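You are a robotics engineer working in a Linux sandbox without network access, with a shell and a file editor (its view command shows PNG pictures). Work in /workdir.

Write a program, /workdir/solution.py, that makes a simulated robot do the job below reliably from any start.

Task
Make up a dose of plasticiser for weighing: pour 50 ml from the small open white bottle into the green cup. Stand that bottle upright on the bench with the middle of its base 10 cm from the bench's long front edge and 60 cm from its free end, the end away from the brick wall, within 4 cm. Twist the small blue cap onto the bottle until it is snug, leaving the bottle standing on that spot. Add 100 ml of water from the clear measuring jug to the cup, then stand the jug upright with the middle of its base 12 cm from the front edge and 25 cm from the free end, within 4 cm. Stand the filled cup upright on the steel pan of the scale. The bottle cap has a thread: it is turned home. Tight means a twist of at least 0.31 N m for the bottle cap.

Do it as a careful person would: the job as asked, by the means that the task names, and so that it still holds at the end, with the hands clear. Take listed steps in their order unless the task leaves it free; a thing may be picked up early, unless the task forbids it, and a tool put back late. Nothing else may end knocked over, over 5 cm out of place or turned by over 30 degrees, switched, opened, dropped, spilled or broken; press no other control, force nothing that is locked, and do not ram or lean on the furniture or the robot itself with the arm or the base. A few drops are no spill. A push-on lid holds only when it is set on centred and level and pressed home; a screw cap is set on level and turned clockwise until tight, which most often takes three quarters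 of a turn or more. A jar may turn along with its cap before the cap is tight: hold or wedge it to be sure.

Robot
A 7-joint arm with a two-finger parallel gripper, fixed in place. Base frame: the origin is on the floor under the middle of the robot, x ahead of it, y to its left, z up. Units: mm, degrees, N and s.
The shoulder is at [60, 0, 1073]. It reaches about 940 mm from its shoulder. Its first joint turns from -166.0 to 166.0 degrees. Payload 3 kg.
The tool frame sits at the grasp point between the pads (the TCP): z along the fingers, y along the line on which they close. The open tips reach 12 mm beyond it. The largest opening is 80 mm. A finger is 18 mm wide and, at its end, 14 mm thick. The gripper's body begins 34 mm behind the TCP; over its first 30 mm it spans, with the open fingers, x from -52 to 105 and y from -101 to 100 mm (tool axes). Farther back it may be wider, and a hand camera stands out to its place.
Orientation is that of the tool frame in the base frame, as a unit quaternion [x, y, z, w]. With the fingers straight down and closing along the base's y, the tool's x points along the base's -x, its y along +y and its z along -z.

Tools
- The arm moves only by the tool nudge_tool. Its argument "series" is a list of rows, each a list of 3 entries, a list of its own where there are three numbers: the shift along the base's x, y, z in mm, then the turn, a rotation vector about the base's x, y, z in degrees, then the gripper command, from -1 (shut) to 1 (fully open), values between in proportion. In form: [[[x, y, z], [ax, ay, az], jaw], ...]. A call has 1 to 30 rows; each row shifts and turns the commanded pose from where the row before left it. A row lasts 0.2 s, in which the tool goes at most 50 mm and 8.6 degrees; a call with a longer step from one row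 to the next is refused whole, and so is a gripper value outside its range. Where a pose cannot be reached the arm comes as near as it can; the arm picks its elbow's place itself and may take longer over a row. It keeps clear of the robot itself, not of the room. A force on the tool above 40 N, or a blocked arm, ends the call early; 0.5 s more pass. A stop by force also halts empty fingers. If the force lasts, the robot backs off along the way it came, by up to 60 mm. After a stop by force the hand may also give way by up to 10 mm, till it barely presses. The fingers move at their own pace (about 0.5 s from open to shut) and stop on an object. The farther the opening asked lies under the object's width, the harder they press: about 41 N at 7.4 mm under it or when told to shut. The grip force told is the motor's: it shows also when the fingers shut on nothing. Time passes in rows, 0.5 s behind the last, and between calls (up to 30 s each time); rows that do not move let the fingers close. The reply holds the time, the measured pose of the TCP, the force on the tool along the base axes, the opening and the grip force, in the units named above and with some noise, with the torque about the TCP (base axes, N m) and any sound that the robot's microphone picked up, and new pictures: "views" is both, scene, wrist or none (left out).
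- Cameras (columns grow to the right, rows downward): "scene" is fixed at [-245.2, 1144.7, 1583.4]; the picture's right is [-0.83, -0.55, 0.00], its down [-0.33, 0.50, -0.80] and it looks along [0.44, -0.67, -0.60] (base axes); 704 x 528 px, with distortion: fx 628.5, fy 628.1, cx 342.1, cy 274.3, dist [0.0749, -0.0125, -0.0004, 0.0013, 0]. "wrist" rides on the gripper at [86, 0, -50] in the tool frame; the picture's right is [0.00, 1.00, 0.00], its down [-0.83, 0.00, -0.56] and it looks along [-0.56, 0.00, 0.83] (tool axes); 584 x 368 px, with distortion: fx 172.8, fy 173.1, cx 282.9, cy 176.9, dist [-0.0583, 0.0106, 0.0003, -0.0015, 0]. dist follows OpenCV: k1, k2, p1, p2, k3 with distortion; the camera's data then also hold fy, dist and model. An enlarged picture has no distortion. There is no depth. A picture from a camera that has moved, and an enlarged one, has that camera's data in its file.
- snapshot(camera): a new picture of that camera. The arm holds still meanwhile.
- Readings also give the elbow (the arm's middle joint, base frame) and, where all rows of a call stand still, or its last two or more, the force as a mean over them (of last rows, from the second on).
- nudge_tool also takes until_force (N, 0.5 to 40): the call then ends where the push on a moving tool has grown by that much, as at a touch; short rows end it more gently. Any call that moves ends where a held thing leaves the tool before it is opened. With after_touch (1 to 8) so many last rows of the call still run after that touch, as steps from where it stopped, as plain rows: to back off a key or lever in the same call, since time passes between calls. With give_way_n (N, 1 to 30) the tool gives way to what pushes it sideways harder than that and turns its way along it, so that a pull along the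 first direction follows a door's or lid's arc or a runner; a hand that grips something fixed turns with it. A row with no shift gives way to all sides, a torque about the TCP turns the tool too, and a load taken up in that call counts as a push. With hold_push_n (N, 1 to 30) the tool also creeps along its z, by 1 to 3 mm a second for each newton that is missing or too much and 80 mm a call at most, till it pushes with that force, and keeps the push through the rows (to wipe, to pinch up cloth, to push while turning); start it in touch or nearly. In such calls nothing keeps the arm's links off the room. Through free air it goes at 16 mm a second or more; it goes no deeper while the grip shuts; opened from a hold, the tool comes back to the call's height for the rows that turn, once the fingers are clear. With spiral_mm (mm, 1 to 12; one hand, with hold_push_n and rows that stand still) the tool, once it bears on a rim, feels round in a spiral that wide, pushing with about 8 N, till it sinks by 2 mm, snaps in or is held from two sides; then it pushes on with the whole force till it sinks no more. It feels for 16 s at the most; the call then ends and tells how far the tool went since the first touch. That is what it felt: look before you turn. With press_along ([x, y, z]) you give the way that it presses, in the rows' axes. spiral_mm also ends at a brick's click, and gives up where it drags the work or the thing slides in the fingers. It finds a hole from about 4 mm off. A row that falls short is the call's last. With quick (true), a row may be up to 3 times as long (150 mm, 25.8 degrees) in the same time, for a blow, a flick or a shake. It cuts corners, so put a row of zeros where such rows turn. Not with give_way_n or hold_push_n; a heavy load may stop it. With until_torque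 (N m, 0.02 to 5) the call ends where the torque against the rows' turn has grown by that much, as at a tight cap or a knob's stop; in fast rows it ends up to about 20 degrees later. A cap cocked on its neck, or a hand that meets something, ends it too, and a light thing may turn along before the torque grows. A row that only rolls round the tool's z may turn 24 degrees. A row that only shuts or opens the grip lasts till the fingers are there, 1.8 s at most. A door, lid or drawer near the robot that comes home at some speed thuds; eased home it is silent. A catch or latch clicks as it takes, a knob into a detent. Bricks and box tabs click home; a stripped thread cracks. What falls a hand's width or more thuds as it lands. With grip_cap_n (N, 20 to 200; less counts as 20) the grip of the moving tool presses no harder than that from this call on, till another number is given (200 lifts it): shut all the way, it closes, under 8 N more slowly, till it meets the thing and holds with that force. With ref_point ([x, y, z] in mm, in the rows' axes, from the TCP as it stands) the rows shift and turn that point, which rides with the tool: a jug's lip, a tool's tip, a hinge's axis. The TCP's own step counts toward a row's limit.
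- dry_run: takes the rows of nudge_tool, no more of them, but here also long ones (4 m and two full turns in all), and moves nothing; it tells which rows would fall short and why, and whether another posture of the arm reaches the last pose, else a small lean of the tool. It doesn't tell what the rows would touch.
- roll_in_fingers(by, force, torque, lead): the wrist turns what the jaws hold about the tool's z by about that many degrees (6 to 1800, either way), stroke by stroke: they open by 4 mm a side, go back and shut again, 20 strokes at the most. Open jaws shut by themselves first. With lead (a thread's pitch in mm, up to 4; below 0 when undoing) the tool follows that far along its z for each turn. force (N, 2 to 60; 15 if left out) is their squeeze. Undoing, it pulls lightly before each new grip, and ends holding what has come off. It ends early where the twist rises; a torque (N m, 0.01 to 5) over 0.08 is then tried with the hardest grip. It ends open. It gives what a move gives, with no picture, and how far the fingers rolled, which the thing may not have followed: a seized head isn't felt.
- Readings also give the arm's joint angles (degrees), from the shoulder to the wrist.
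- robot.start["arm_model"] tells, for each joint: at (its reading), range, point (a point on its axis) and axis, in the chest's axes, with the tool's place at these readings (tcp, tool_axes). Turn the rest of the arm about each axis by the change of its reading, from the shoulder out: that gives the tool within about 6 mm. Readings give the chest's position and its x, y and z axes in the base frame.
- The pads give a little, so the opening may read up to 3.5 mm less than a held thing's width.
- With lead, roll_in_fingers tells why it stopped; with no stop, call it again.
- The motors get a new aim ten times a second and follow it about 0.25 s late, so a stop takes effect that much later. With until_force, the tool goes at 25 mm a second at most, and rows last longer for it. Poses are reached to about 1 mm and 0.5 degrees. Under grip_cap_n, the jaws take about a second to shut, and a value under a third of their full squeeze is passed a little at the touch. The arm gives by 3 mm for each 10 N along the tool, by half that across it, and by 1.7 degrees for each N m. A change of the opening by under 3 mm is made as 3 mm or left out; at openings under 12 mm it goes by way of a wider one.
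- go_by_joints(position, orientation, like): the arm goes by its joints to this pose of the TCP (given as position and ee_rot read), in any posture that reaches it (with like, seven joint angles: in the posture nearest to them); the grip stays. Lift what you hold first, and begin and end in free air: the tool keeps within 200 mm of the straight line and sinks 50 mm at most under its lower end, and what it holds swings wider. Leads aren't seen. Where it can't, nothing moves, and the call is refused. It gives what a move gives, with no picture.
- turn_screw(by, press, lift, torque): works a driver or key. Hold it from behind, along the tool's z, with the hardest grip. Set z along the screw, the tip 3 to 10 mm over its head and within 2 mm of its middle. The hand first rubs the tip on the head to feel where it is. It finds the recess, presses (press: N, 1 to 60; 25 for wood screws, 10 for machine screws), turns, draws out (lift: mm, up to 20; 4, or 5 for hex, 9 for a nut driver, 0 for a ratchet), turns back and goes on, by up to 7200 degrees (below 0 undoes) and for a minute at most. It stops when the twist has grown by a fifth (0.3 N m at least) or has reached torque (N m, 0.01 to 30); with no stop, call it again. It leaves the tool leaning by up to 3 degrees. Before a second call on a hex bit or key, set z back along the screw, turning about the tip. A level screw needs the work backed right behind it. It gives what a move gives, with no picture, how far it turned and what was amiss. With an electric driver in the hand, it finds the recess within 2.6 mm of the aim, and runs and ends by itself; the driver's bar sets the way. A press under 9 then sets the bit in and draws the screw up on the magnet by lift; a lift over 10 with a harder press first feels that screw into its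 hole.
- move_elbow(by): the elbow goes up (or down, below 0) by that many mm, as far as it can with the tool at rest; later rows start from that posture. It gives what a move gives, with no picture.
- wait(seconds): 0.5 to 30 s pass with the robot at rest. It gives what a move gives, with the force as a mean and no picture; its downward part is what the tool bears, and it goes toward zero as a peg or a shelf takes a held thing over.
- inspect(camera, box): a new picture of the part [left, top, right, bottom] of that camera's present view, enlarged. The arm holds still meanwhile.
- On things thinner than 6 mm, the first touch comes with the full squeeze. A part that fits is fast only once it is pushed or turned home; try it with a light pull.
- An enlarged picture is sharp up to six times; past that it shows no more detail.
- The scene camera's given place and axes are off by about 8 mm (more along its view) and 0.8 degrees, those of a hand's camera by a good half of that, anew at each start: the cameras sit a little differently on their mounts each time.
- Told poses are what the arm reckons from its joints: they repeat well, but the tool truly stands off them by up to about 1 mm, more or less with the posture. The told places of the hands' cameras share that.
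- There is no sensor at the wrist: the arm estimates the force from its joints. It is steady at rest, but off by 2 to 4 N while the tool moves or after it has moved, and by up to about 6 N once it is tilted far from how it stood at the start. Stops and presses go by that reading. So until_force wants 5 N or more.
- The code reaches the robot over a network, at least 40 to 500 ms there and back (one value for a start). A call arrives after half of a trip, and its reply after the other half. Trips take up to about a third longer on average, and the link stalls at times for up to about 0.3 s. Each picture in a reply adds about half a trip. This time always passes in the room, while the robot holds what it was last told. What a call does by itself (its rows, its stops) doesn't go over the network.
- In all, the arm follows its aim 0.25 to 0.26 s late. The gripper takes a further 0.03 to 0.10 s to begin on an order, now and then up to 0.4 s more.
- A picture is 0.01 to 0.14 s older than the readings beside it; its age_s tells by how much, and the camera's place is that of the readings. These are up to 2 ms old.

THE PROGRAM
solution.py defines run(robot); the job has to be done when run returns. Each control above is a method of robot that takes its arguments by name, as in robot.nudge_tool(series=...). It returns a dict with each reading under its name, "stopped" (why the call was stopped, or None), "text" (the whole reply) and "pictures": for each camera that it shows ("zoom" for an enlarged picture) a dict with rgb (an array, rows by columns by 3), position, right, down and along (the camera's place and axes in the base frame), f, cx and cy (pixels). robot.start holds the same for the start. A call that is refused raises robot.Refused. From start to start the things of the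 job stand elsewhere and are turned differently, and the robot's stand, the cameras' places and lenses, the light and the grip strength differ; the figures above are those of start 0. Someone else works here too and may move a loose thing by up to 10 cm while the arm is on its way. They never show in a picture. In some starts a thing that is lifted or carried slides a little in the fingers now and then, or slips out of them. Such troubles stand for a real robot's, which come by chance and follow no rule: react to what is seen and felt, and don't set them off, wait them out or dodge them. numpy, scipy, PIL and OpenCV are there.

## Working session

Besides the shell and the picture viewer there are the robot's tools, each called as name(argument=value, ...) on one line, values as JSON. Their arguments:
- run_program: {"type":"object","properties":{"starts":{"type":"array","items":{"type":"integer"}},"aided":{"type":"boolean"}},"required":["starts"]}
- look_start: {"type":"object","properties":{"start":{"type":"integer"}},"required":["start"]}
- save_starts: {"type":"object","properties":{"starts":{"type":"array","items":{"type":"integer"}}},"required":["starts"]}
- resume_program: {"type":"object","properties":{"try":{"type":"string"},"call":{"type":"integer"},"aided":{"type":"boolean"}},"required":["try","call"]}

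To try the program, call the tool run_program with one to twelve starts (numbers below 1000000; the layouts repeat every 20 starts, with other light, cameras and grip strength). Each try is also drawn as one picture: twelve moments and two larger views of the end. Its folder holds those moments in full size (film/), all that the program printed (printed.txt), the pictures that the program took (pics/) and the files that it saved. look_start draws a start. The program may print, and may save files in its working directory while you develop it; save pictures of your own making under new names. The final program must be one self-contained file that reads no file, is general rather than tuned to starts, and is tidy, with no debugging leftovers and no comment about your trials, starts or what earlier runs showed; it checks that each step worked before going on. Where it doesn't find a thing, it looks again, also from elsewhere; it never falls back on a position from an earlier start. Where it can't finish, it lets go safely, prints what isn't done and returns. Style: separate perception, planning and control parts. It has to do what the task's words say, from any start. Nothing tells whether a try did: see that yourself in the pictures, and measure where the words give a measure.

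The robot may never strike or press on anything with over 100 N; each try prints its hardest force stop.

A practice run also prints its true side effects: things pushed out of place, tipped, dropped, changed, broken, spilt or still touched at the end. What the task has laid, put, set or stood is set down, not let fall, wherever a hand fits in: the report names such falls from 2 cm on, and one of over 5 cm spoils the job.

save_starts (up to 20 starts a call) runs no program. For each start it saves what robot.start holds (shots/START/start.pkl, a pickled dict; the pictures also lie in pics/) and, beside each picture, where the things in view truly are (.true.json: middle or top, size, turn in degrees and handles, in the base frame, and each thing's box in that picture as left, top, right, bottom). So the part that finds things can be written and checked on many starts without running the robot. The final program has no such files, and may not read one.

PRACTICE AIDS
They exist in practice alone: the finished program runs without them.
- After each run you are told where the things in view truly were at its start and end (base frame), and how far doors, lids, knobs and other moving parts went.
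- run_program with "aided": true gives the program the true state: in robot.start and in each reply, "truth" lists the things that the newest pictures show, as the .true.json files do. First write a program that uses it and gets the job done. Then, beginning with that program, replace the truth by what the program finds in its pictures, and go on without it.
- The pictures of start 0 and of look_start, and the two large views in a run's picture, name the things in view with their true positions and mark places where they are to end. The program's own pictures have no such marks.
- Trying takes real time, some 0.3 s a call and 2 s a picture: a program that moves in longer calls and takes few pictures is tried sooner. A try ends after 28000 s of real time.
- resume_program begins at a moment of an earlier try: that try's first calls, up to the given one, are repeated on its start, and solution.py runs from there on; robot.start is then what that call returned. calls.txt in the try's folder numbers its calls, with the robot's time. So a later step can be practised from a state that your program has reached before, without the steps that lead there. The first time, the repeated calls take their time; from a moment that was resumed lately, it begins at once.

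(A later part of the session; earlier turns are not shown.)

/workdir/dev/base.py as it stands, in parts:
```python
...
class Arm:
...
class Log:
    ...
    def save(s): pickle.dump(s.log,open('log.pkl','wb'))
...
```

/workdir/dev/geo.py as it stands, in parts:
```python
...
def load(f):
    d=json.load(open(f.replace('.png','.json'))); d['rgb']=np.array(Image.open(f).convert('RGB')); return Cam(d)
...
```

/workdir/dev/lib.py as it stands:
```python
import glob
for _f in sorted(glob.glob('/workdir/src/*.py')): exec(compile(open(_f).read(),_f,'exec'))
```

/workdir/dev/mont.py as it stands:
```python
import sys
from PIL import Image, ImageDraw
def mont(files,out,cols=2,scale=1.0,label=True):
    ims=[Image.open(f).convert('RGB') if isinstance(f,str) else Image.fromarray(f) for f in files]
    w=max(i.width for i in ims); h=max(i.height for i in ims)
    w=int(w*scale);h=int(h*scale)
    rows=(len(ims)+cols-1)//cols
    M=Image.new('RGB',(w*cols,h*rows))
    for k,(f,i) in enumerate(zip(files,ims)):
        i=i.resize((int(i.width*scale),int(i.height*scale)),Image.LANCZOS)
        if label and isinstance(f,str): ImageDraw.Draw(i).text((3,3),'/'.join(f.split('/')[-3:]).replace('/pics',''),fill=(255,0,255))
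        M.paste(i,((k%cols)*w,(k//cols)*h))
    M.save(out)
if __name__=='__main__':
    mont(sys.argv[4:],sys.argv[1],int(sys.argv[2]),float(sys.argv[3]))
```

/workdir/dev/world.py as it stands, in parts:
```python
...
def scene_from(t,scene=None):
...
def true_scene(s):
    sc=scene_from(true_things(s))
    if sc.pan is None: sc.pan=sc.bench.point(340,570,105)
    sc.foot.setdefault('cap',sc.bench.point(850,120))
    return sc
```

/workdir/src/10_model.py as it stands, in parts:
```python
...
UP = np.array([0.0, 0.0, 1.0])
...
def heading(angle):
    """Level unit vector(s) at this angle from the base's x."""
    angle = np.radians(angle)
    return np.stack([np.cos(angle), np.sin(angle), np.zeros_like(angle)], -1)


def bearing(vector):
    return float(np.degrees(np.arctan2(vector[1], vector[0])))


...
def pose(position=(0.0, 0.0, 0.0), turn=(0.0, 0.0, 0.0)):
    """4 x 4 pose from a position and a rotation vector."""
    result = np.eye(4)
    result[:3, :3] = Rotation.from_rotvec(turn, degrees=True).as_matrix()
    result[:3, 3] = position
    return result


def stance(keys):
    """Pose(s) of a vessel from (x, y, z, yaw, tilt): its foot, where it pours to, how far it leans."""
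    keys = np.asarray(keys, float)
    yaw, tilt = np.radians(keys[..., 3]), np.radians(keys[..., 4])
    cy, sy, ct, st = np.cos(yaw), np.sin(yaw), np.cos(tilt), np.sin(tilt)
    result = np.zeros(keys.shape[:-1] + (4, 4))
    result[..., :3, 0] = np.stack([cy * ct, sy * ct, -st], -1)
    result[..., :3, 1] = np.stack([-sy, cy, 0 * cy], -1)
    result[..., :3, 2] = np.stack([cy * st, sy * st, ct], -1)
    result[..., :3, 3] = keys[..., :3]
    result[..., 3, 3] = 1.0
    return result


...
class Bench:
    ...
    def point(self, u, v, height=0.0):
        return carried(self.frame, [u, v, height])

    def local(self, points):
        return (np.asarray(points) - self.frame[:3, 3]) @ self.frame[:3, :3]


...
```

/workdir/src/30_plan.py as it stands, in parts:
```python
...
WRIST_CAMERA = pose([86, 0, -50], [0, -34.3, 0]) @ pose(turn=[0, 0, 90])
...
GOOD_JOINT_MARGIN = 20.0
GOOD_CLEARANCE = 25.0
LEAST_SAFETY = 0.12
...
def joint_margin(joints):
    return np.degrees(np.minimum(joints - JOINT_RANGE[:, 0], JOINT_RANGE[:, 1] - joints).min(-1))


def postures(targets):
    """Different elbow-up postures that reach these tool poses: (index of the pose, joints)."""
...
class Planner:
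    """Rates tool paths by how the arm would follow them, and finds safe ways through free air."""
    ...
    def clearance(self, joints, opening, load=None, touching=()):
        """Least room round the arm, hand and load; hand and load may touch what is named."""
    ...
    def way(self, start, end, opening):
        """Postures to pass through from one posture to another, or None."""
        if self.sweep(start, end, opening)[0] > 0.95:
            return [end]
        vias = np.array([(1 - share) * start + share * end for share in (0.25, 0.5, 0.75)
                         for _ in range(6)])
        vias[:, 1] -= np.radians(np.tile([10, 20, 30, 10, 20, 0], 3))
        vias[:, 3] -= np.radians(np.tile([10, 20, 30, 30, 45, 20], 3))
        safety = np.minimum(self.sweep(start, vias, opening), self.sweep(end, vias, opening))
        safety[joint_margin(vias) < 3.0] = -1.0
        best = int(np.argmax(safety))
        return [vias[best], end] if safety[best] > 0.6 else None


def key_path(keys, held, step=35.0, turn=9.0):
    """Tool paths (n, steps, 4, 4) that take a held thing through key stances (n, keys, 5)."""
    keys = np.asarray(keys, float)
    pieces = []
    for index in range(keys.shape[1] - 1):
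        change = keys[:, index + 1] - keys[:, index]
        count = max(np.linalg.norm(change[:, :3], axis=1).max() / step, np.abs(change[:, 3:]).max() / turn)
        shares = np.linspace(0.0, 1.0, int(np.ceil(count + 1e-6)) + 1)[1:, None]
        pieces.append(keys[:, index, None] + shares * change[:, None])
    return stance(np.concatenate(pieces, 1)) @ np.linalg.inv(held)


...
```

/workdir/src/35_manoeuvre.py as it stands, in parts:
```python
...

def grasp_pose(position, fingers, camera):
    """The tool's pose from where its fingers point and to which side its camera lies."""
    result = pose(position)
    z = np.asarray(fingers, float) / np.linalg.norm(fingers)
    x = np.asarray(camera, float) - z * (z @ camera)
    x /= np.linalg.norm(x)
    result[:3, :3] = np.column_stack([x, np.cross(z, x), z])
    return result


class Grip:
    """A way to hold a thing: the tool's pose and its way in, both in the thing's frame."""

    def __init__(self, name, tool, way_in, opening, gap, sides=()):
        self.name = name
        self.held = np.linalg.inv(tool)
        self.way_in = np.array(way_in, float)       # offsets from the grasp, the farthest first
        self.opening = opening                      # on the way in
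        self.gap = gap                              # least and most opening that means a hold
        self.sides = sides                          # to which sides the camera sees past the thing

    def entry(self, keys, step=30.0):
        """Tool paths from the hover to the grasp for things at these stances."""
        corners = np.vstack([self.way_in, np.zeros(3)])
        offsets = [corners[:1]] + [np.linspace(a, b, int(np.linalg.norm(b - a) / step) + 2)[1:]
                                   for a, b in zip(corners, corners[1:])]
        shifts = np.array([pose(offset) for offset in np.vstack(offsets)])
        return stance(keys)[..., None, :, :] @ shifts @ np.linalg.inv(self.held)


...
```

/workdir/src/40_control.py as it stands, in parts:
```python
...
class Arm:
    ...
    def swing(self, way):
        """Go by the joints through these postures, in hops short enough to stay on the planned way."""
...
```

```bash
cd /workdir; python3 - <<'E'
s=open('src/30_plan.py').read()
s=s.replace('''def key_path(keys''','''    def best_way(self, start, ends, merits, opening):
        """Which of these postures to take, by their merit and the way there: (index, way) or None."""
        costs = np.degrees(np.abs(ends - start) * [1, 1, 1, 1, 1, 1, 0.3]).max(1) / 600.0
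        for index in np.argsort(costs - merits)[:8]:
            way = self.way(start, ends[index], opening) if merits[index] > LEAST_SAFETY else None
            if way is not None:
                return index, way
        return None

    def way_to_view(self, start, camera, target, opening, unlike=()):
        """A way to a posture with the hand's camera at one point and aimed at another, or None."""
        yaws = np.arange(0.0, 360.0, 20.0)
        index, ends = postures(np.array([view_pose(camera, target, yaw) for yaw in yaws]))
        if not len(index):
            return None
        merits = np.min([np.ones(len(ends)), joint_margin(ends) / GOOD_JOINT_MARGIN,
                         self.clearance(ends, opening) / GOOD_CLEARANCE], axis=0)
        for yaw in unlike:
            merits *= 1.0 - 0.3 * np.cos(np.radians(yaws[index] - yaw) / 2) ** 4
        choice = self.best_way(start, ends, merits, opening)
        return choice and choice[1]


def view_pose(camera, target, yaw):
    """The tool's pose that aims the hand's camera at a target, the picture's down being toward yaw."""
    return aimed_pose(camera, target - camera, heading(yaw)) @ pose(turn=[0, 0, -90]) @ np.linalg.inv(WRIST_CAMERA)


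def key_path(keys''').replace("else None\n\n\n    def best_way","else None\n\n    def best_way")
open('src/30_plan.py','w').write(s)
s=open('src/35_manoeuvre.py').read()
i=s.index("def grasp_pose"); j=s.index("class Grip")
s=(s[:i]+s[j:]).replace("grasp_pose","aimed_pose")
open('src/35_manoeuvre.py','w').write(s)
s=open('src/10_model.py').read()
s=s.replace('''def stance(keys)''','''def aimed_pose(position, z, x):
    """Pose with its z along one direction and its x as near to another as can be."""
    z = np.asarray(z, float) / np.linalg.norm(z)
    x = np.asarray(x, float) - z * (z @ x)
    x /= np.linalg.norm(x)
    result = pose(position)
    result[:3, :3] = np.column_stack([x, np.cross(z, x), z])
    return result


def stance(keys)''')
open('src/10_model.py','w').write(s)
E
cat > solution.py <<'E'
import sys
sys.path.insert(0,'/workdir/dev')
from world import *
from base import Log, brief
from geo import Cam
import pickle
np.set_printoptions(precision=0,suppress=True)
def run(robot):
    robot=Log(robot)
    try: go(robot)
    finally: robot.save()
def which(robot):
    p=np.array(robot.start['position'])
    for s in range(20):
        if np.abs(np.array(pickle.load(open(f'/workdir/shots/{s}/start.pkl','rb'))['position'])-p).max()<1: return s
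def go(robot):
    s=which(robot); print('layout',s); sc=true_scene(s); pl=Planner(sc); a=Arm(robot); b=sc.bench
    yaws=[]
    def view(cam,tgt,zoom):
        w=pl.way_to_view(a.joints,cam,tgt,80.,yaws)
        if w is None: print('no way'); return
        a.swing(w); r=robot.snapshot(camera='wrist'); c=r['pictures']['wrist']; yaws.append(bearing(c['down']))
        print(len(w),a.reading['t'],np.array(a.reading['joint angles']),round(yaws[-1]-b.yaw))
        for z in zoom:
            robot.inspect(camera='wrist',box=[int(283-292/z),int(177-184/z),int(283+292/z),int(177+184/z)])
    cup=sc.foot['cup']; u=b.local(cup)[0]
    view(cup+420*UP,cup,[2.])
    p=b.point(u-230,120); view(p+380*UP,p,[1.8])
    p=b.point(340,520,105); view(b.point(340,260,430),p,[])
    p=b.point(u+290,130); view(p+380*UP,p,[2.])
    p=b.point(u+100,120); view(b.point(u-80,20,260),p,[1.8])
    p=sc.foot['jug']; view(p+360*UP,p,[2.2])
E
```

```text
(no output)
```

run_program(starts=[21,22,23,24,26,27,28,29,31,35,38,39], aided=true)

```text
start 21: the program crashed; ended at 0 s after 0 calls; force stops 0; side effects: none; picture: runs/012_start21/film.png
truly, at the start (base frame, mm): plasticiser bottle middle [594.0, 405.0, 932.0], turned 170.0 degrees; mixing cup middle [307.0, 422.0, 893.0], turned -81.0 degrees; front of the bench top [750.0, 390.0, 850.0], turned 0.0 degrees; measuring jug middle [89.0, 440.0, 922.0], turned -15.0 degrees; bench scale pan top [190.0, 842.0, 955.0], turned 0.0 degrees; scrubbing brush middle [147.0, 582.0, 892.0], turned 2.0 degrees; masonry sponge middle [320.0, 582.0, 873.0]; bench scale tare button middle [250.0, 678.0, 914.0], slid to -0.0 (shut 0.0, open 2.0); mortar dropping middle [450.0, 582.0, 861.0], turned 100.0 degrees; bench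 scale middle [190.0, 822.0, 1060.0], turned 0.0 degrees
truly, at the end (base frame, mm): plasticiser bottle middle [594.0, 405.0, 932.0], turned 170.0 degrees; mixing cup middle [307.0, 422.0, 893.0], turned -81.0 degrees; front of the bench top [750.0, 390.0, 850.0], turned 0.0 degrees; measuring jug middle [89.0, 440.0, 922.0], turned -15.0 degrees; bench scale pan top [190.0, 842.0, 955.0], turned 0.0 degrees; scrubbing brush middle [147.0, 582.0, 892.0], turned 2.0 degrees; masonry sponge middle [320.0, 582.0, 873.0]; bench scale tare button middle [250.0, 678.0, 914.0], slid to -0.0 (shut 0.0, open 2.0); mortar dropping middle [450.0, 582.0, 861.0], turned 100.0 degrees; bench scale middle [190.0, 822.0, 1060.0], turned 0.0 degrees
truly, parts that move: bench scale tare button slides from 0 (shut) to 2 (open) mm: -0 at the start, -0 to -0 on the way, -0 at the end
layout None
Traceback (most recent call last):
  File "solution.py", line 10, in run
    try: go(robot)
         ~~^^^^^^^
  File "solution.py", line 17, in go
    s=which(robot); print('layout',s); sc=true_scene(s); pl=Planner(sc); a=Arm(robot); b=sc.bench
                                          ~~~~~~~~~~^^^
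  File "/workdir/dev/world.py", line 25, in true_scene
    sc=scene_from(true_things(s))
                  ~~~~~~~~~~~^^^
  File "/workdir/dev/world.py", line 7, in true_things
    for t in json.load(open(f'/workdir/shots/{s%20}/pics/000_{c}.true.json'))['things']: seen[t['name']]=t
                                              ~^~~
TypeError: unsupported operand type(s) for %: 'NoneType' and 'int'

start 22: the program crashed; ended at 0 s after 0 calls; force stops 0; side effects: none; picture: runs/012_start22/film.png
truly, at the start (base frame, mm): plasticiser bottle middle [563.0, 386.0, 932.0], turned 70.0 degrees; mixing cup middle [275.0, 475.0, 893.0], turned 173.0 degrees; front of the bench top [700.0, 390.0, 850.0], turned 0.0 degrees; measuring jug middle [83.0, 441.0, 922.0], turned -43.0 degrees; bench scale pan top [140.0, 854.0, 955.0], turned 0.0 degrees
truly, at the end (base frame, mm): plasticiser bottle middle [563.0, 386.0, 932.0], turned 70.0 degrees; mixing cup middle [275.0, 475.0, 893.0], turned 173.0 degrees; front of the bench top [700.0, 390.0, 850.0], turned 0.0 degrees; measuring jug middle [83.0, 441.0, 922.0], turned -43.0 degrees; bench scale pan top [140.0, 854.0, 955.0], turned 0.0 degrees
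layout None
Traceback (most recent call last):
  File "solution.py", line 10, in run
    try: go(robot)
         ~~^^^^^^^
  File "solution.py", line 17, in go
    s=which(robot); print('layout',s); sc=true_scene(s); pl=Planner(sc); a=Arm(robot); b=sc.bench
                                          ~~~~~~~~~~^^^
  File "/workdir/dev/world.py", line 25, in true_scene
    sc=scene_from(true_things(s))
                  ~~~~~~~~~~~^^^
  File "/workdir/dev/world.py", line 7, in true_things
    for t in json.load(open(f'/workdir/shots/{s%20}/pics/000_{c}.true.json'))['things']: seen[t['name']]=t
                                              ~^~~
TypeError: unsupported operand type(s) for %: 'NoneType' and 'int'

start 23: the program crashed; ended at 0 s after 0 calls; force stops 0; side effects: none; picture: runs/012_start23/film.png
truly, at the start (base frame, mm): plasticiser bottle middle [600.0, 450.0, 932.0], turned 0.0 degrees; mixing cup middle [330.0, 450.0, 893.0], turned 0.0 degrees; front of the bench top [750.0, 440.0, 850.0], turned 0.0 degrees; measuring jug middle [185.0, 450.0, 922.0], turned 0.0 degrees; bench scale pan top [190.0, 890.0, 955.0], turned 0.0 degrees; scrubbing brush middle [147.0, 630.0, 892.0], turned 2.0 degrees; masonry sponge middle [320.0, 630.0, 873.0]; bench scale tare button middle [250.0, 726.0, 914.0], slid to -0.0 (shut 0.0, open 2.0)
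truly, at the end (base frame, mm): plasticiser bottle middle [600.0, 450.0, 932.0], turned 0.0 degrees; mixing cup middle [330.0, 450.0, 893.0], turned 0.0 degrees; front of the bench top [750.0, 440.0, 850.0], turned 0.0 degrees; measuring jug middle [185.0, 450.0, 922.0], turned 0.0 degrees; bench scale pan top [190.0, 890.0, 955.0], turned 0.0 degrees; scrubbing brush middle [147.0, 630.0, 892.0], turned 2.0 degrees; masonry sponge middle [320.0, 630.0, 873.0]; bench scale tare button middle [250.0, 726.0, 914.0], slid to -0.0 (shut 0.0, open 2.0)
truly, parts that move: bench scale tare button slides from 0 (shut) to 2 (open) mm: -0 at the start, -0 to -0 on the way, -0 at the end
layout None
Traceback (most recent call last):
  File "solution.py", line 10, in run
    try: go(robot)
         ~~^^^^^^^
  File "solution.py", line 17, in go
    s=which(robot); print('layout',s); sc=true_scene(s); pl=Planner(sc); a=Arm(robot); b=sc.bench
                                          ~~~~~~~~~~^^^
  File "/workdir/dev/world.py", line 25, in true_scene
    sc=scene_from(true_things(s))
                  ~~~~~~~~~~~^^^
  File "/workdir/dev/world.py", line 7, in true_things
    for t in json.load(open(f'/workdir/shots/{s%20}/pics/000_{c}.true.json'))['things']: seen[t['name']]=t
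                                              ~^~~
TypeError: unsupported operand type(s) for %: 'NoneType' and 'int'

start 24: the program crashed; ended at 0 s after 0 calls; force stops 0; side effects: none; picture: runs/012_start24/film.png
truly, at the start (base frame, mm): plasticiser bottle middle [365.0, -534.0, 932.0], turned -48.0 degrees; mixing cup middle [328.0, -280.0, 893.0], turned -90.0 degrees; front of the bench top [340.0, -700.0, 850.0], turned -90.0 degrees; measuring jug middle [334.0, -143.0, 922.0], turned 8.0 degrees; bench scale pan top [768.0, -140.0, 955.0], turned -90.0 degrees
truly, at the end (base frame, mm): plasticiser bottle middle [365.0, -534.0, 932.0], turned -48.0 degrees; mixing cup middle [328.0, -280.0, 893.0], turned -90.0 degrees; front of the bench top [340.0, -700.0, 850.0], turned -90.0 degrees; measuring jug middle [334.0, -143.0, 922.0], turned 8.0 degrees; bench scale pan top [768.0, -140.0, 955.0], turned -90.0 degrees
layout None
Traceback (most recent call last):
  File "solution.py", line 10, in run
    try: go(robot)
         ~~^^^^^^^
  File "solution.py", line 17, in go
    s=which(robot); print('layout',s); sc=true_scene(s); pl=Planner(sc); a=Arm(robot); b=sc.bench
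                                          ~~~~~~~~~~^^^
  File "/workdir/dev/world.py", line 25, in true_scene
    sc=scene_from(true_things(s))
                  ~~~~~~~~~~~^^^
  File "/workdir/dev/world.py", line 7, in true_things
    for t in json.load(open(f'/workdir/shots/{s%20}/pics/000_{c}.true.json'))['things']: seen[t['name']]=t
                                              ~^~~
TypeError: unsupported operand type(s) for %: 'NoneType' and 'int'

start 26: the program crashed; ended at 0 s after 0 calls; force stops 0; side effects: none; picture: runs/012_start26/film.png
truly, at the start (base frame, mm): plasticiser bottle middle [484.0, 329.0, 932.0], turned -120.0 degrees; mixing cup middle [230.0, 340.0, 893.0], turned 0.0 degrees; front of the bench top [650.0, 340.0, 850.0], turned 0.0 degrees; measuring jug middle [85.0, 340.0, 922.0], turned 0.0 degrees; bench scale pan top [90.0, 780.0, 955.0], turned 0.0 degrees; mortar dropping middle [350.0, 520.0, 861.0], turned 100.0 degrees; bottle cap middle [600.0, 330.0, 858.0], turned 0.0 degrees; half brick middle [470.0, 555.0, 878.0], turned 8.0 degrees; masonry sponge middle [220.0, 520.0, 873.0]
truly, at the end (base frame, mm): plasticiser bottle middle [484.0, 329.0, 932.0], turned -120.0 degrees; mixing cup middle [230.0, 340.0, 893.0], turned 0.0 degrees; front of the bench top [650.0, 340.0, 850.0], turned 0.0 degrees; measuring jug middle [85.0, 340.0, 922.0], turned 0.0 degrees; bench scale pan top [90.0, 780.0, 955.0], turned 0.0 degrees; mortar dropping middle [350.0, 520.0, 861.0], turned 100.0 degrees; bottle cap middle [600.0, 330.0, 858.0], turned 0.0 degrees; half brick middle [470.0, 555.0, 878.0], turned 8.0 degrees; masonry sponge middle [220.0, 520.0, 873.0]
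layout None
Traceback (most recent call last):
  File "solution.py", line 10, in run
    try: go(robot)
         ~~^^^^^^^
  File "solution.py", line 17, in go
    s=which(robot); print('layout',s); sc=true_scene(s); pl=Planner(sc); a=Arm(robot); b=sc.bench
                                          ~~~~~~~~~~^^^
  File "/workdir/dev/world.py", line 25, in true_scene
    sc=scene_from(true_things(s))
                  ~~~~~~~~~~~^^^
  File "/workdir/dev/world.py", line 7, in true_things
    for t in json.load(open(f'/workdir/shots/{s%20}/pics/000_{c}.true.json'))['things']: seen[t['name']]=t
                                              ~^~~
TypeError: unsupported operand type(s) for %: 'NoneType' and 'int'

start 27: the program crashed; ended at 0 s after 0 calls; force stops 0; side effects: none; picture: runs/012_start27/film.png
truly, at the start (base frame, mm): plasticiser bottle middle [621.0, 458.0, 932.0], turned 6.0 degrees; mixing cup middle [330.0, 440.0, 893.0], turned 0.0 degrees; front of the bench top [750.0, 440.0, 850.0], turned 0.0 degrees; measuring jug middle [185.0, 440.0, 922.0], turned 0.0 degrees; bench scale pan top [190.0, 880.0, 955.0], turned 0.0 degrees; bottle cap middle [700.0, 430.0, 858.0], turned 0.0 degrees
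truly, at the end (base frame, mm): plasticiser bottle middle [621.0, 458.0, 932.0], turned 6.0 degrees; mixing cup middle [330.0, 440.0, 893.0], turned 0.0 degrees; front of the bench top [750.0, 440.0, 850.0], turned 0.0 degrees; measuring jug middle [185.0, 440.0, 922.0], turned 0.0 degrees; bench scale pan top [190.0, 880.0, 955.0], turned 0.0 degrees; bottle cap middle [700.0, 430.0, 858.0], turned 0.0 degrees
layout None
Traceback (most recent call last):
  File "solution.py", line 10, in run
    try: go(robot)
         ~~^^^^^^^
  File "solution.py", line 17, in go
    s=which(robot); print('layout',s); sc=true_scene(s); pl=Planner(sc); a=Arm(robot); b=sc.bench
                                          ~~~~~~~~~~^^^
  File "/workdir/dev/world.py", line 25, in true_scene
    sc=scene_from(true_things(s))
                  ~~~~~~~~~~~^^^
  File "/workdir/dev/world.py", line 7, in true_things
    for t in json.load(open(f'/workdir/shots/{s%20}/pics/000_{c}.true.json'))['things']: seen[t['name']]=t
                                              ~^~~
TypeError: unsupported operand type(s) for %: 'NoneType' and 'int'

start 28: the program crashed; ended at 0 s after 0 calls; force stops 0; side effects: none; picture: runs/012_start28/film.png
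truly, at the start (base frame, mm): plasticiser bottle middle [538.0, 420.0, 932.0], turned 27.0 degrees; mixing cup middle [280.0, 440.0, 893.0], turned 0.0 degrees; front of the bench top [700.0, 440.0, 850.0], turned 0.0 degrees; measuring jug middle [135.0, 440.0, 922.0], turned 0.0 degrees; bench scale pan top [140.0, 880.0, 955.0], turned 0.0 degrees; scrubbing brush middle [97.0, 620.0, 892.0], turned 2.0 degrees; bench scale tare button middle [200.0, 716.0, 914.0], slid to -0.0 (shut 0.0, open 2.0); masonry sponge middle [270.0, 620.0, 873.0]
truly, at the end (base frame, mm): plasticiser bottle middle [538.0, 420.0, 932.0], turned 27.0 degrees; mixing cup middle [280.0, 440.0, 893.0], turned 0.0 degrees; front of the bench top [700.0, 440.0, 850.0], turned 0.0 degrees; measuring jug middle [135.0, 440.0, 922.0], turned 0.0 degrees; bench scale pan top [140.0, 880.0, 955.0], turned 0.0 degrees; scrubbing brush middle [97.0, 620.0, 892.0], turned 2.0 degrees; bench scale tare button middle [200.0, 716.0, 914.0], slid to -0.0 (shut 0.0, open 2.0); masonry sponge middle [270.0, 620.0, 873.0]
truly, parts that move: bench scale tare button slides from 0 (shut) to 2 (open) mm: -0 at the start, -0 to -0 on the way, -0 at the end
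layout None
Traceback (most recent call last):
  File "solution.py", line 10, in run
    try: go(robot)
         ~~^^^^^^^
  File "solution.py", line 17, in go
    s=which(robot); print('layout',s); sc=true_scene(s); pl=Planner(sc); a=Arm(robot); b=sc.bench
                                          ~~~~~~~~~~^^^
  File "/workdir/dev/world.py", line 25, in true_scene
    sc=scene_from(true_things(s))
                  ~~~~~~~~~~~^^^
  File "/workdir/dev/world.py", line 7, in true_things
    for t in json.load(open(f'/workdir/shots/{s%20}/pics/000_{c}.true.json'))['things']: seen[t['name']]=t
                                              ~^~~
TypeError: unsupported operand type(s) for %: 'NoneType' and 'int'

start 29: the program crashed; ended at 0 s after 0 calls; force stops 0; side effects: none; picture: runs/012_start29/film.png
truly, at the start (base frame, mm): plasticiser bottle middle [511.0, 373.0, 932.0], turned -51.0 degrees; mixing cup middle [230.0, 400.0, 893.0], turned 0.0 degrees; front of the bench top [650.0, 390.0, 850.0], turned 0.0 degrees; measuring jug middle [85.0, 400.0, 922.0], turned 0.0 degrees; bench scale pan top [90.0, 840.0, 955.0], turned 0.0 degrees; scrubbing brush middle [47.0, 580.0, 892.0], turned 2.0 degrees; bench scale tare button middle [150.0, 676.0, 914.0], slid to -0.0 (shut 0.0, open 2.0); masonry sponge middle [220.0, 580.0, 873.0]; mortar dropping middle [350.0, 580.0, 861.0], turned 100.0 degrees; bench scale middle [90.0, 820.0, 1060.0], turned 0.0 degrees
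truly, at the end (base frame, mm): plasticiser bottle middle [511.0, 373.0, 932.0], turned -51.0 degrees; mixing cup middle [230.0, 400.0, 893.0], turned 0.0 degrees; front of the bench top [650.0, 390.0, 850.0], turned 0.0 degrees; measuring jug middle [85.0, 400.0, 922.0], turned 0.0 degrees; bench scale pan top [90.0, 840.0, 955.0], turned 0.0 degrees; scrubbing brush middle [47.0, 580.0, 892.0], turned 2.0 degrees; bench scale tare button middle [150.0, 676.0, 914.0], slid to -0.0 (shut 0.0, open 2.0); masonry sponge middle [220.0, 580.0, 873.0]; mortar dropping middle [350.0, 580.0, 861.0], turned 100.0 degrees; bench scale middle [90.0, 820.0, 1060.0], turned 0.0 degrees
truly, parts that move: bench scale tare button slides from 0 (shut) to 2 (open) mm: -0 at the start, -0 to -0 on the way, -0 at the end
layout None
Traceback (most recent call last):
  File "solution.py", line 10, in run
    try: go(robot)
         ~~^^^^^^^
  File "solution.py", line 17, in go
    s=which(robot); print('layout',s); sc=true_scene(s); pl=Planner(sc); a=Arm(robot); b=sc.bench
                                          ~~~~~~~~~~^^^
  File "/workdir/dev/world.py", line 25, in true_scene
    sc=scene_from(true_things(s))
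                  ~~~~~~~~~~~^^^
  File "/workdir/dev/world.py", line 7, in true_things
    for t in json.load(open(f'/workdir/shots/{s%20}/pics/000_{c}.true.json'))['things']: seen[t['name']]=t
                                              ~^~~
TypeError: unsupported operand type(s) for %: 'NoneType' and 'int'

start 31: the program crashed; ended at 0 s after 0 calls; force stops 0; side effects: none; picture: runs/012_start31/film.png
truly, at the start (base frame, mm): plasticiser bottle middle [581.0, -126.0, 932.0], turned -45.0 degrees; mixing cup middle [424.0, 70.0, 893.0], turned 48.0 degrees; front of the bench top [700.0, -219.0, 850.0], turned -45.0 degrees; measuring jug middle [266.0, 184.0, 922.0], turned 177.0 degrees; bench scale pan top [602.0, 475.0, 955.0], turned -45.0 degrees; bottle cap middle [644.0, -204.0, 858.0], turned -45.0 degrees
truly, at the end (base frame, mm): plasticiser bottle middle [581.0, -126.0, 932.0], turned -45.0 degrees; mixing cup middle [424.0, 70.0, 893.0], turned 48.0 degrees; front of the bench top [700.0, -219.0, 850.0], turned -45.0 degrees; measuring jug middle [266.0, 184.0, 922.0], turned 177.0 degrees; bench scale pan top [602.0, 475.0, 955.0], turned -45.0 degrees; bottle cap middle [644.0, -204.0, 858.0], turned -45.0 degrees
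layout None
Traceback (most recent call last):
  File "solution.py", line 10, in run
    try: go(robot)
         ~~^^^^^^^
  File "solution.py", line 17, in go
    s=which(robot); print('layout',s); sc=true_scene(s); pl=Planner(sc); a=Arm(robot); b=sc.bench
                                          ~~~~~~~~~~^^^
  File "/workdir/dev/world.py", line 25, in true_scene
    sc=scene_from(true_things(s))
                  ~~~~~~~~~~~^^^
  File "/workdir/dev/world.py", line 7, in true_things
    for t in json.load(open(f'/workdir/shots/{s%20}/pics/000_{c}.true.json'))['things']: seen[t['name']]=t
                                              ~^~~
TypeError: unsupported operand type(s) for %: 'NoneType' and 'int'

start 35: the program crashed; ended at 0 s after 0 calls; force stops 0; side effects: none; picture: runs/012_start35/film.png
truly, at the start (base frame, mm): plasticiser bottle middle [438.0, 156.0, 932.0], turned -45.0 degrees; mixing cup middle [208.0, 320.0, 893.0], turned -144.0 degrees; front of the bench top [559.0, 64.0, 850.0], turned -45.0 degrees; measuring jug middle [81.0, 462.0, 922.0], turned 105.0 degrees; bench scale pan top [459.0, 757.0, 955.0], turned -45.0 degrees; scrubbing brush middle [245.0, 603.0, 892.0], turned -43.0 degrees
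truly, at the end (base frame, mm): plasticiser bottle middle [438.0, 156.0, 932.0], turned -45.0 degrees; mixing cup middle [208.0, 320.0, 893.0], turned -144.0 degrees; front of the bench top [559.0, 64.0, 850.0], turned -45.0 degrees; measuring jug middle [81.0, 462.0, 922.0], turned 105.0 degrees; bench scale pan top [459.0, 757.0, 955.0], turned -45.0 degrees; scrubbing brush middle [245.0, 603.0, 892.0], turned -43.0 degrees
layout None
Traceback (most recent call last):
  File "solution.py", line 10, in run
    try: go(robot)
         ~~^^^^^^^
  File "solution.py", line 17, in go
    s=which(robot); print('layout',s); sc=true_scene(s); pl=Planner(sc); a=Arm(robot); b=sc.bench
                                          ~~~~~~~~~~^^^
  File "/workdir/dev/world.py", line 25, in true_scene
    sc=scene_from(true_things(s))
                  ~~~~~~~~~~~^^^
  File "/workdir/dev/world.py", line 7, in true_things
    for t in json.load(open(f'/workdir/shots/{s%20}/pics/000_{c}.true.json'))['things']: seen[t['name']]=t
                                              ~^~~
TypeError: unsupported operand type(s) for %: 'NoneType' and 'int'

start 38: the program crashed; ended at 0 s after 0 calls; force stops 0; side effects: none; picture: runs/012_start38/film.png
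truly, at the start (base frame, mm): plasticiser bottle middle [536.0, 403.0, 932.0], turned 175.0 degrees; mixing cup middle [280.0, 390.0, 893.0], turned 0.0 degrees; front of the bench top [700.0, 390.0, 850.0], turned 0.0 degrees; measuring jug middle [144.0, 353.0, 922.0], turned 87.0 degrees; bench scale pan top [140.0, 830.0, 955.0], turned 0.0 degrees; masonry sponge middle [270.0, 570.0, 873.0]; mortar dropping middle [400.0, 570.0, 861.0], turned 100.0 degrees; bench scale tare button middle [200.0, 666.0, 914.0], slid to -0.0 (shut 0.0, open 2.0); scrubbing brush middle [97.0, 570.0, 892.0], turned 2.0 degrees
truly, at the end (base frame, mm): plasticiser bottle middle [536.0, 403.0, 932.0], turned 175.0 degrees; mixing cup middle [280.0, 390.0, 893.0], turned 0.0 degrees; front of the bench top [700.0, 390.0, 850.0], turned 0.0 degrees; measuring jug middle [144.0, 353.0, 922.0], turned 87.0 degrees; bench scale pan top [140.0, 830.0, 955.0], turned 0.0 degrees; masonry sponge middle [270.0, 570.0, 873.0]; mortar dropping middle [400.0, 570.0, 861.0], turned 100.0 degrees; bench scale tare button middle [200.0, 666.0, 914.0], slid to -0.0 (shut 0.0, open 2.0); scrubbing brush middle [97.0, 570.0, 892.0], turned 2.0 degrees
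truly, parts that move: bench scale tare button slides from 0 (shut) to 2 (open) mm: -0 at the start, -0 to -0 on the way, -0 at the end
layout None
Traceback (most recent call last):
  File "solution.py", line 10, in run
    try: go(robot)
         ~~^^^^^^^
  File "solution.py", line 17, in go
    s=which(robot); print('layout',s); sc=true_scene(s); pl=Planner(sc); a=Arm(robot); b=sc.bench
                                          ~~~~~~~~~~^^^
  File "/workdir/dev/world.py", line 25, in true_scene
    sc=scene_from(true_things(s))
                  ~~~~~~~~~~~^^^
  File "/workdir/dev/world.py", line 7, in true_things
    for t in json.load(open(f'/workdir/shots/{s%20}/pics/000_{c}.true.json'))['things']: seen[t['name']]=t
                                              ~^~~
TypeError: unsupported operand type(s) for %: 'NoneType' and 'int'

start 39: the program crashed; ended at 0 s after 0 calls; force stops 0; side effects: none; picture: runs/012_start39/film.png
truly, at the start (base frame, mm): plasticiser bottle middle [600.0, 324.0, 932.0], turned 0.0 degrees; mixing cup middle [327.0, 339.0, 893.0], turned -45.0 degrees; front of the bench top [750.0, 340.0, 850.0], turned 0.0 degrees; measuring jug middle [155.0, 305.0, 922.0], turned 83.0 degrees; bench scale pan top [190.0, 764.0, 955.0], turned 0.0 degrees
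truly, at the end (base frame, mm): plasticiser bottle middle [600.0, 324.0, 932.0], turned 0.0 degrees; mixing cup middle [327.0, 339.0, 893.0], turned -45.0 degrees; front of the bench top [750.0, 340.0, 850.0], turned 0.0 degrees; measuring jug middle [155.0, 305.0, 922.0], turned 83.0 degrees; bench scale pan top [190.0, 764.0, 955.0], turned 0.0 degrees
layout None
Traceback (most recent call last):
  File "solution.py", line 10, in run
    try: go(robot)
         ~~^^^^^^^
  File "solution.py", line 17, in go
    s=which(robot); print('layout',s); sc=true_scene(s); pl=Planner(sc); a=Arm(robot); b=sc.bench
                                          ~~~~~~~~~~^^^
  File "/workdir/dev/world.py", line 25, in true_scene
    sc=scene_from(true_things(s))
                  ~~~~~~~~~~~^^^
  File "/workdir/dev/world.py", line 7, in true_things
    for t in json.load(open(f'/workdir/shots/{s%20}/pics/000_{c}.true.json'))['things']: seen[t['name']]=t
                                              ~^~~
TypeError: unsupported operand type(s) for %: 'NoneType' and 'int'
```

```bash
ls /workdir/runs
```

```text
002_start0
003_start0
004_start0
005_start0
006_start0
007_start0
008_start0
008_start5
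009_start5
010_start5
011_start5
012_start21
012_start22
012_start23
012_start24
012_start26
012_start27
012_start28
012_start29
012_start31
012_start35
012_start38
012_start39
```

```bash
cd /workdir; rm -rf runs/012_*; cat >> dev/world.py <<'E'
def start_scene(robot):
    sc=scene_from({t['name']:t for t in robot.start['truth']})
    if sc.pan is None: sc.pan=sc.bench.point(340,570,105)
    sc.foot.setdefault('cap',sc.bench.point(850,120))
    return sc
E
python3 - <<'E'
s=open('/workdir/solution.py').read()
s=s.replace("s=which(robot); print('layout',s); sc=true_scene(s);","sc=start_scene(robot);").replace("        print(len(w),a.reading['t'],np.array(a.reading['joint angles']),round(yaws[-1]-b.yaw))\n","")
s+="    print(a.reading['t'],np.round(np.array(yaws)-b.yaw))\n"
open('/workdir/solution.py','w').write(s)
E
```

```text
(no output)
```

run_program(starts=[24,35], aided=true)

```text
start 24: the program ran to its end; ended at 34 s after 23 calls; force stops 0; side effects: none; picture: runs/013_start24/film.png
truly, at the start (base frame, mm): plasticiser bottle middle [365.0, -534.0, 932.0], turned -48.0 degrees; mixing cup middle [328.0, -280.0, 893.0], turned -90.0 degrees; front of the bench top [340.0, -700.0, 850.0], turned -90.0 degrees; measuring jug middle [334.0, -143.0, 922.0], turned 8.0 degrees; bench scale pan top [768.0, -140.0, 955.0], turned -90.0 degrees
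truly, at the end (base frame, mm): plasticiser bottle middle [365.0, -534.0, 932.0], turned -48.0 degrees; mixing cup middle [328.0, -280.0, 893.0], turned -90.0 degrees; front of the bench top [340.0, -700.0, 850.0], turned -90.0 degrees; measuring jug middle [334.0, -143.0, 922.0], turned 8.0 degrees; bench scale pan top [768.0, -140.0, 955.0], turned -90.0 degrees; scrubbing brush middle [508.0, -97.0, 892.0], turned -88.0 degrees; masonry sponge middle [508.0, -270.0, 873.0]; bench scale tare button middle [604.0, -200.0, 914.0], slid to -0.0 (shut 0.0, open 2.0); mortar dropping middle [508.0, -400.0, 861.0], turned 10.0 degrees; bench scale middle [748.0, -140.0, 1060.0], turned -90.0 degrees
truly, parts that move: bench scale tare button slides from 0 (shut) to 2 (open) mm: -0 at the start, -0 to -0 on the way, -0 at the end; mortar pump slides from 0 (shut) to 35 (open) mm: -0 at the start, -0 to -0 on the way, -0 at the end; power isolator turns from -90 (shut) to 0 (open) degrees: 0 at the start, 0 to 0 on the way, 0 at the end; belt direction switch turns from -40 (shut) to 40 (open) degrees: 40 at the start, 40 to 40 on the way, 40 at the end
33.1 [150.  10. -59. 210.  84. 110.]

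start 35: the program ran to its end; ended at 33 s after 24 calls; force stops 0; side effects: none; picture: runs/013_start35/film.png
truly, at the start (base frame, mm): plasticiser bottle middle [438.0, 156.0, 932.0], turned -45.0 degrees; mixing cup middle [208.0, 320.0, 893.0], turned -144.0 degrees; front of the bench top [559.0, 64.0, 850.0], turned -45.0 degrees; measuring jug middle [81.0, 462.0, 922.0], turned 105.0 degrees; bench scale pan top [459.0, 757.0, 955.0], turned -45.0 degrees; scrubbing brush middle [245.0, 603.0, 892.0], turned -43.0 degrees
truly, at the end (base frame, mm): plasticiser bottle middle [438.0, 156.0, 932.0], turned -45.0 degrees; mixing cup middle [208.0, 320.0, 893.0], turned -144.0 degrees; front of the bench top [559.0, 64.0, 850.0], turned -45.0 degrees; measuring jug middle [81.0, 462.0, 922.0], turned 105.0 degrees; bench scale pan top [459.0, 757.0, 955.0], turned -45.0 degrees; scrubbing brush middle [245.0, 603.0, 892.0], turned -43.0 degrees; masonry sponge middle [368.0, 481.0, 873.0]; bench scale tare button middle [386.0, 599.0, 914.0], slid to -0.0 (shut 0.0, open 2.0)
truly, parts that move: bench scale tare button slides from 0 (shut) to 2 (open) mm: -0 at the start, -0 to -0 on the way, -0 at the end; mortar pump slides from 0 (shut) to 35 (open) mm: -0 at the start, -0 to -0 on the way, -0 at the end; power isolator turns from -90 (shut) to 0 (open) degrees: 0 at the start, 0 to 0 on the way, 0 at the end
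32.3 [  85. -115.   -9.  165.   54.  -95.]
```

```bash
cd /workdir; ls runs | tail -2; python3 dev/mont.py /tmp/m.png 4 0.8 $(ls runs/*_start24/pics/*.png | tail -n +3)
```

```text
013_start24
013_start35
```

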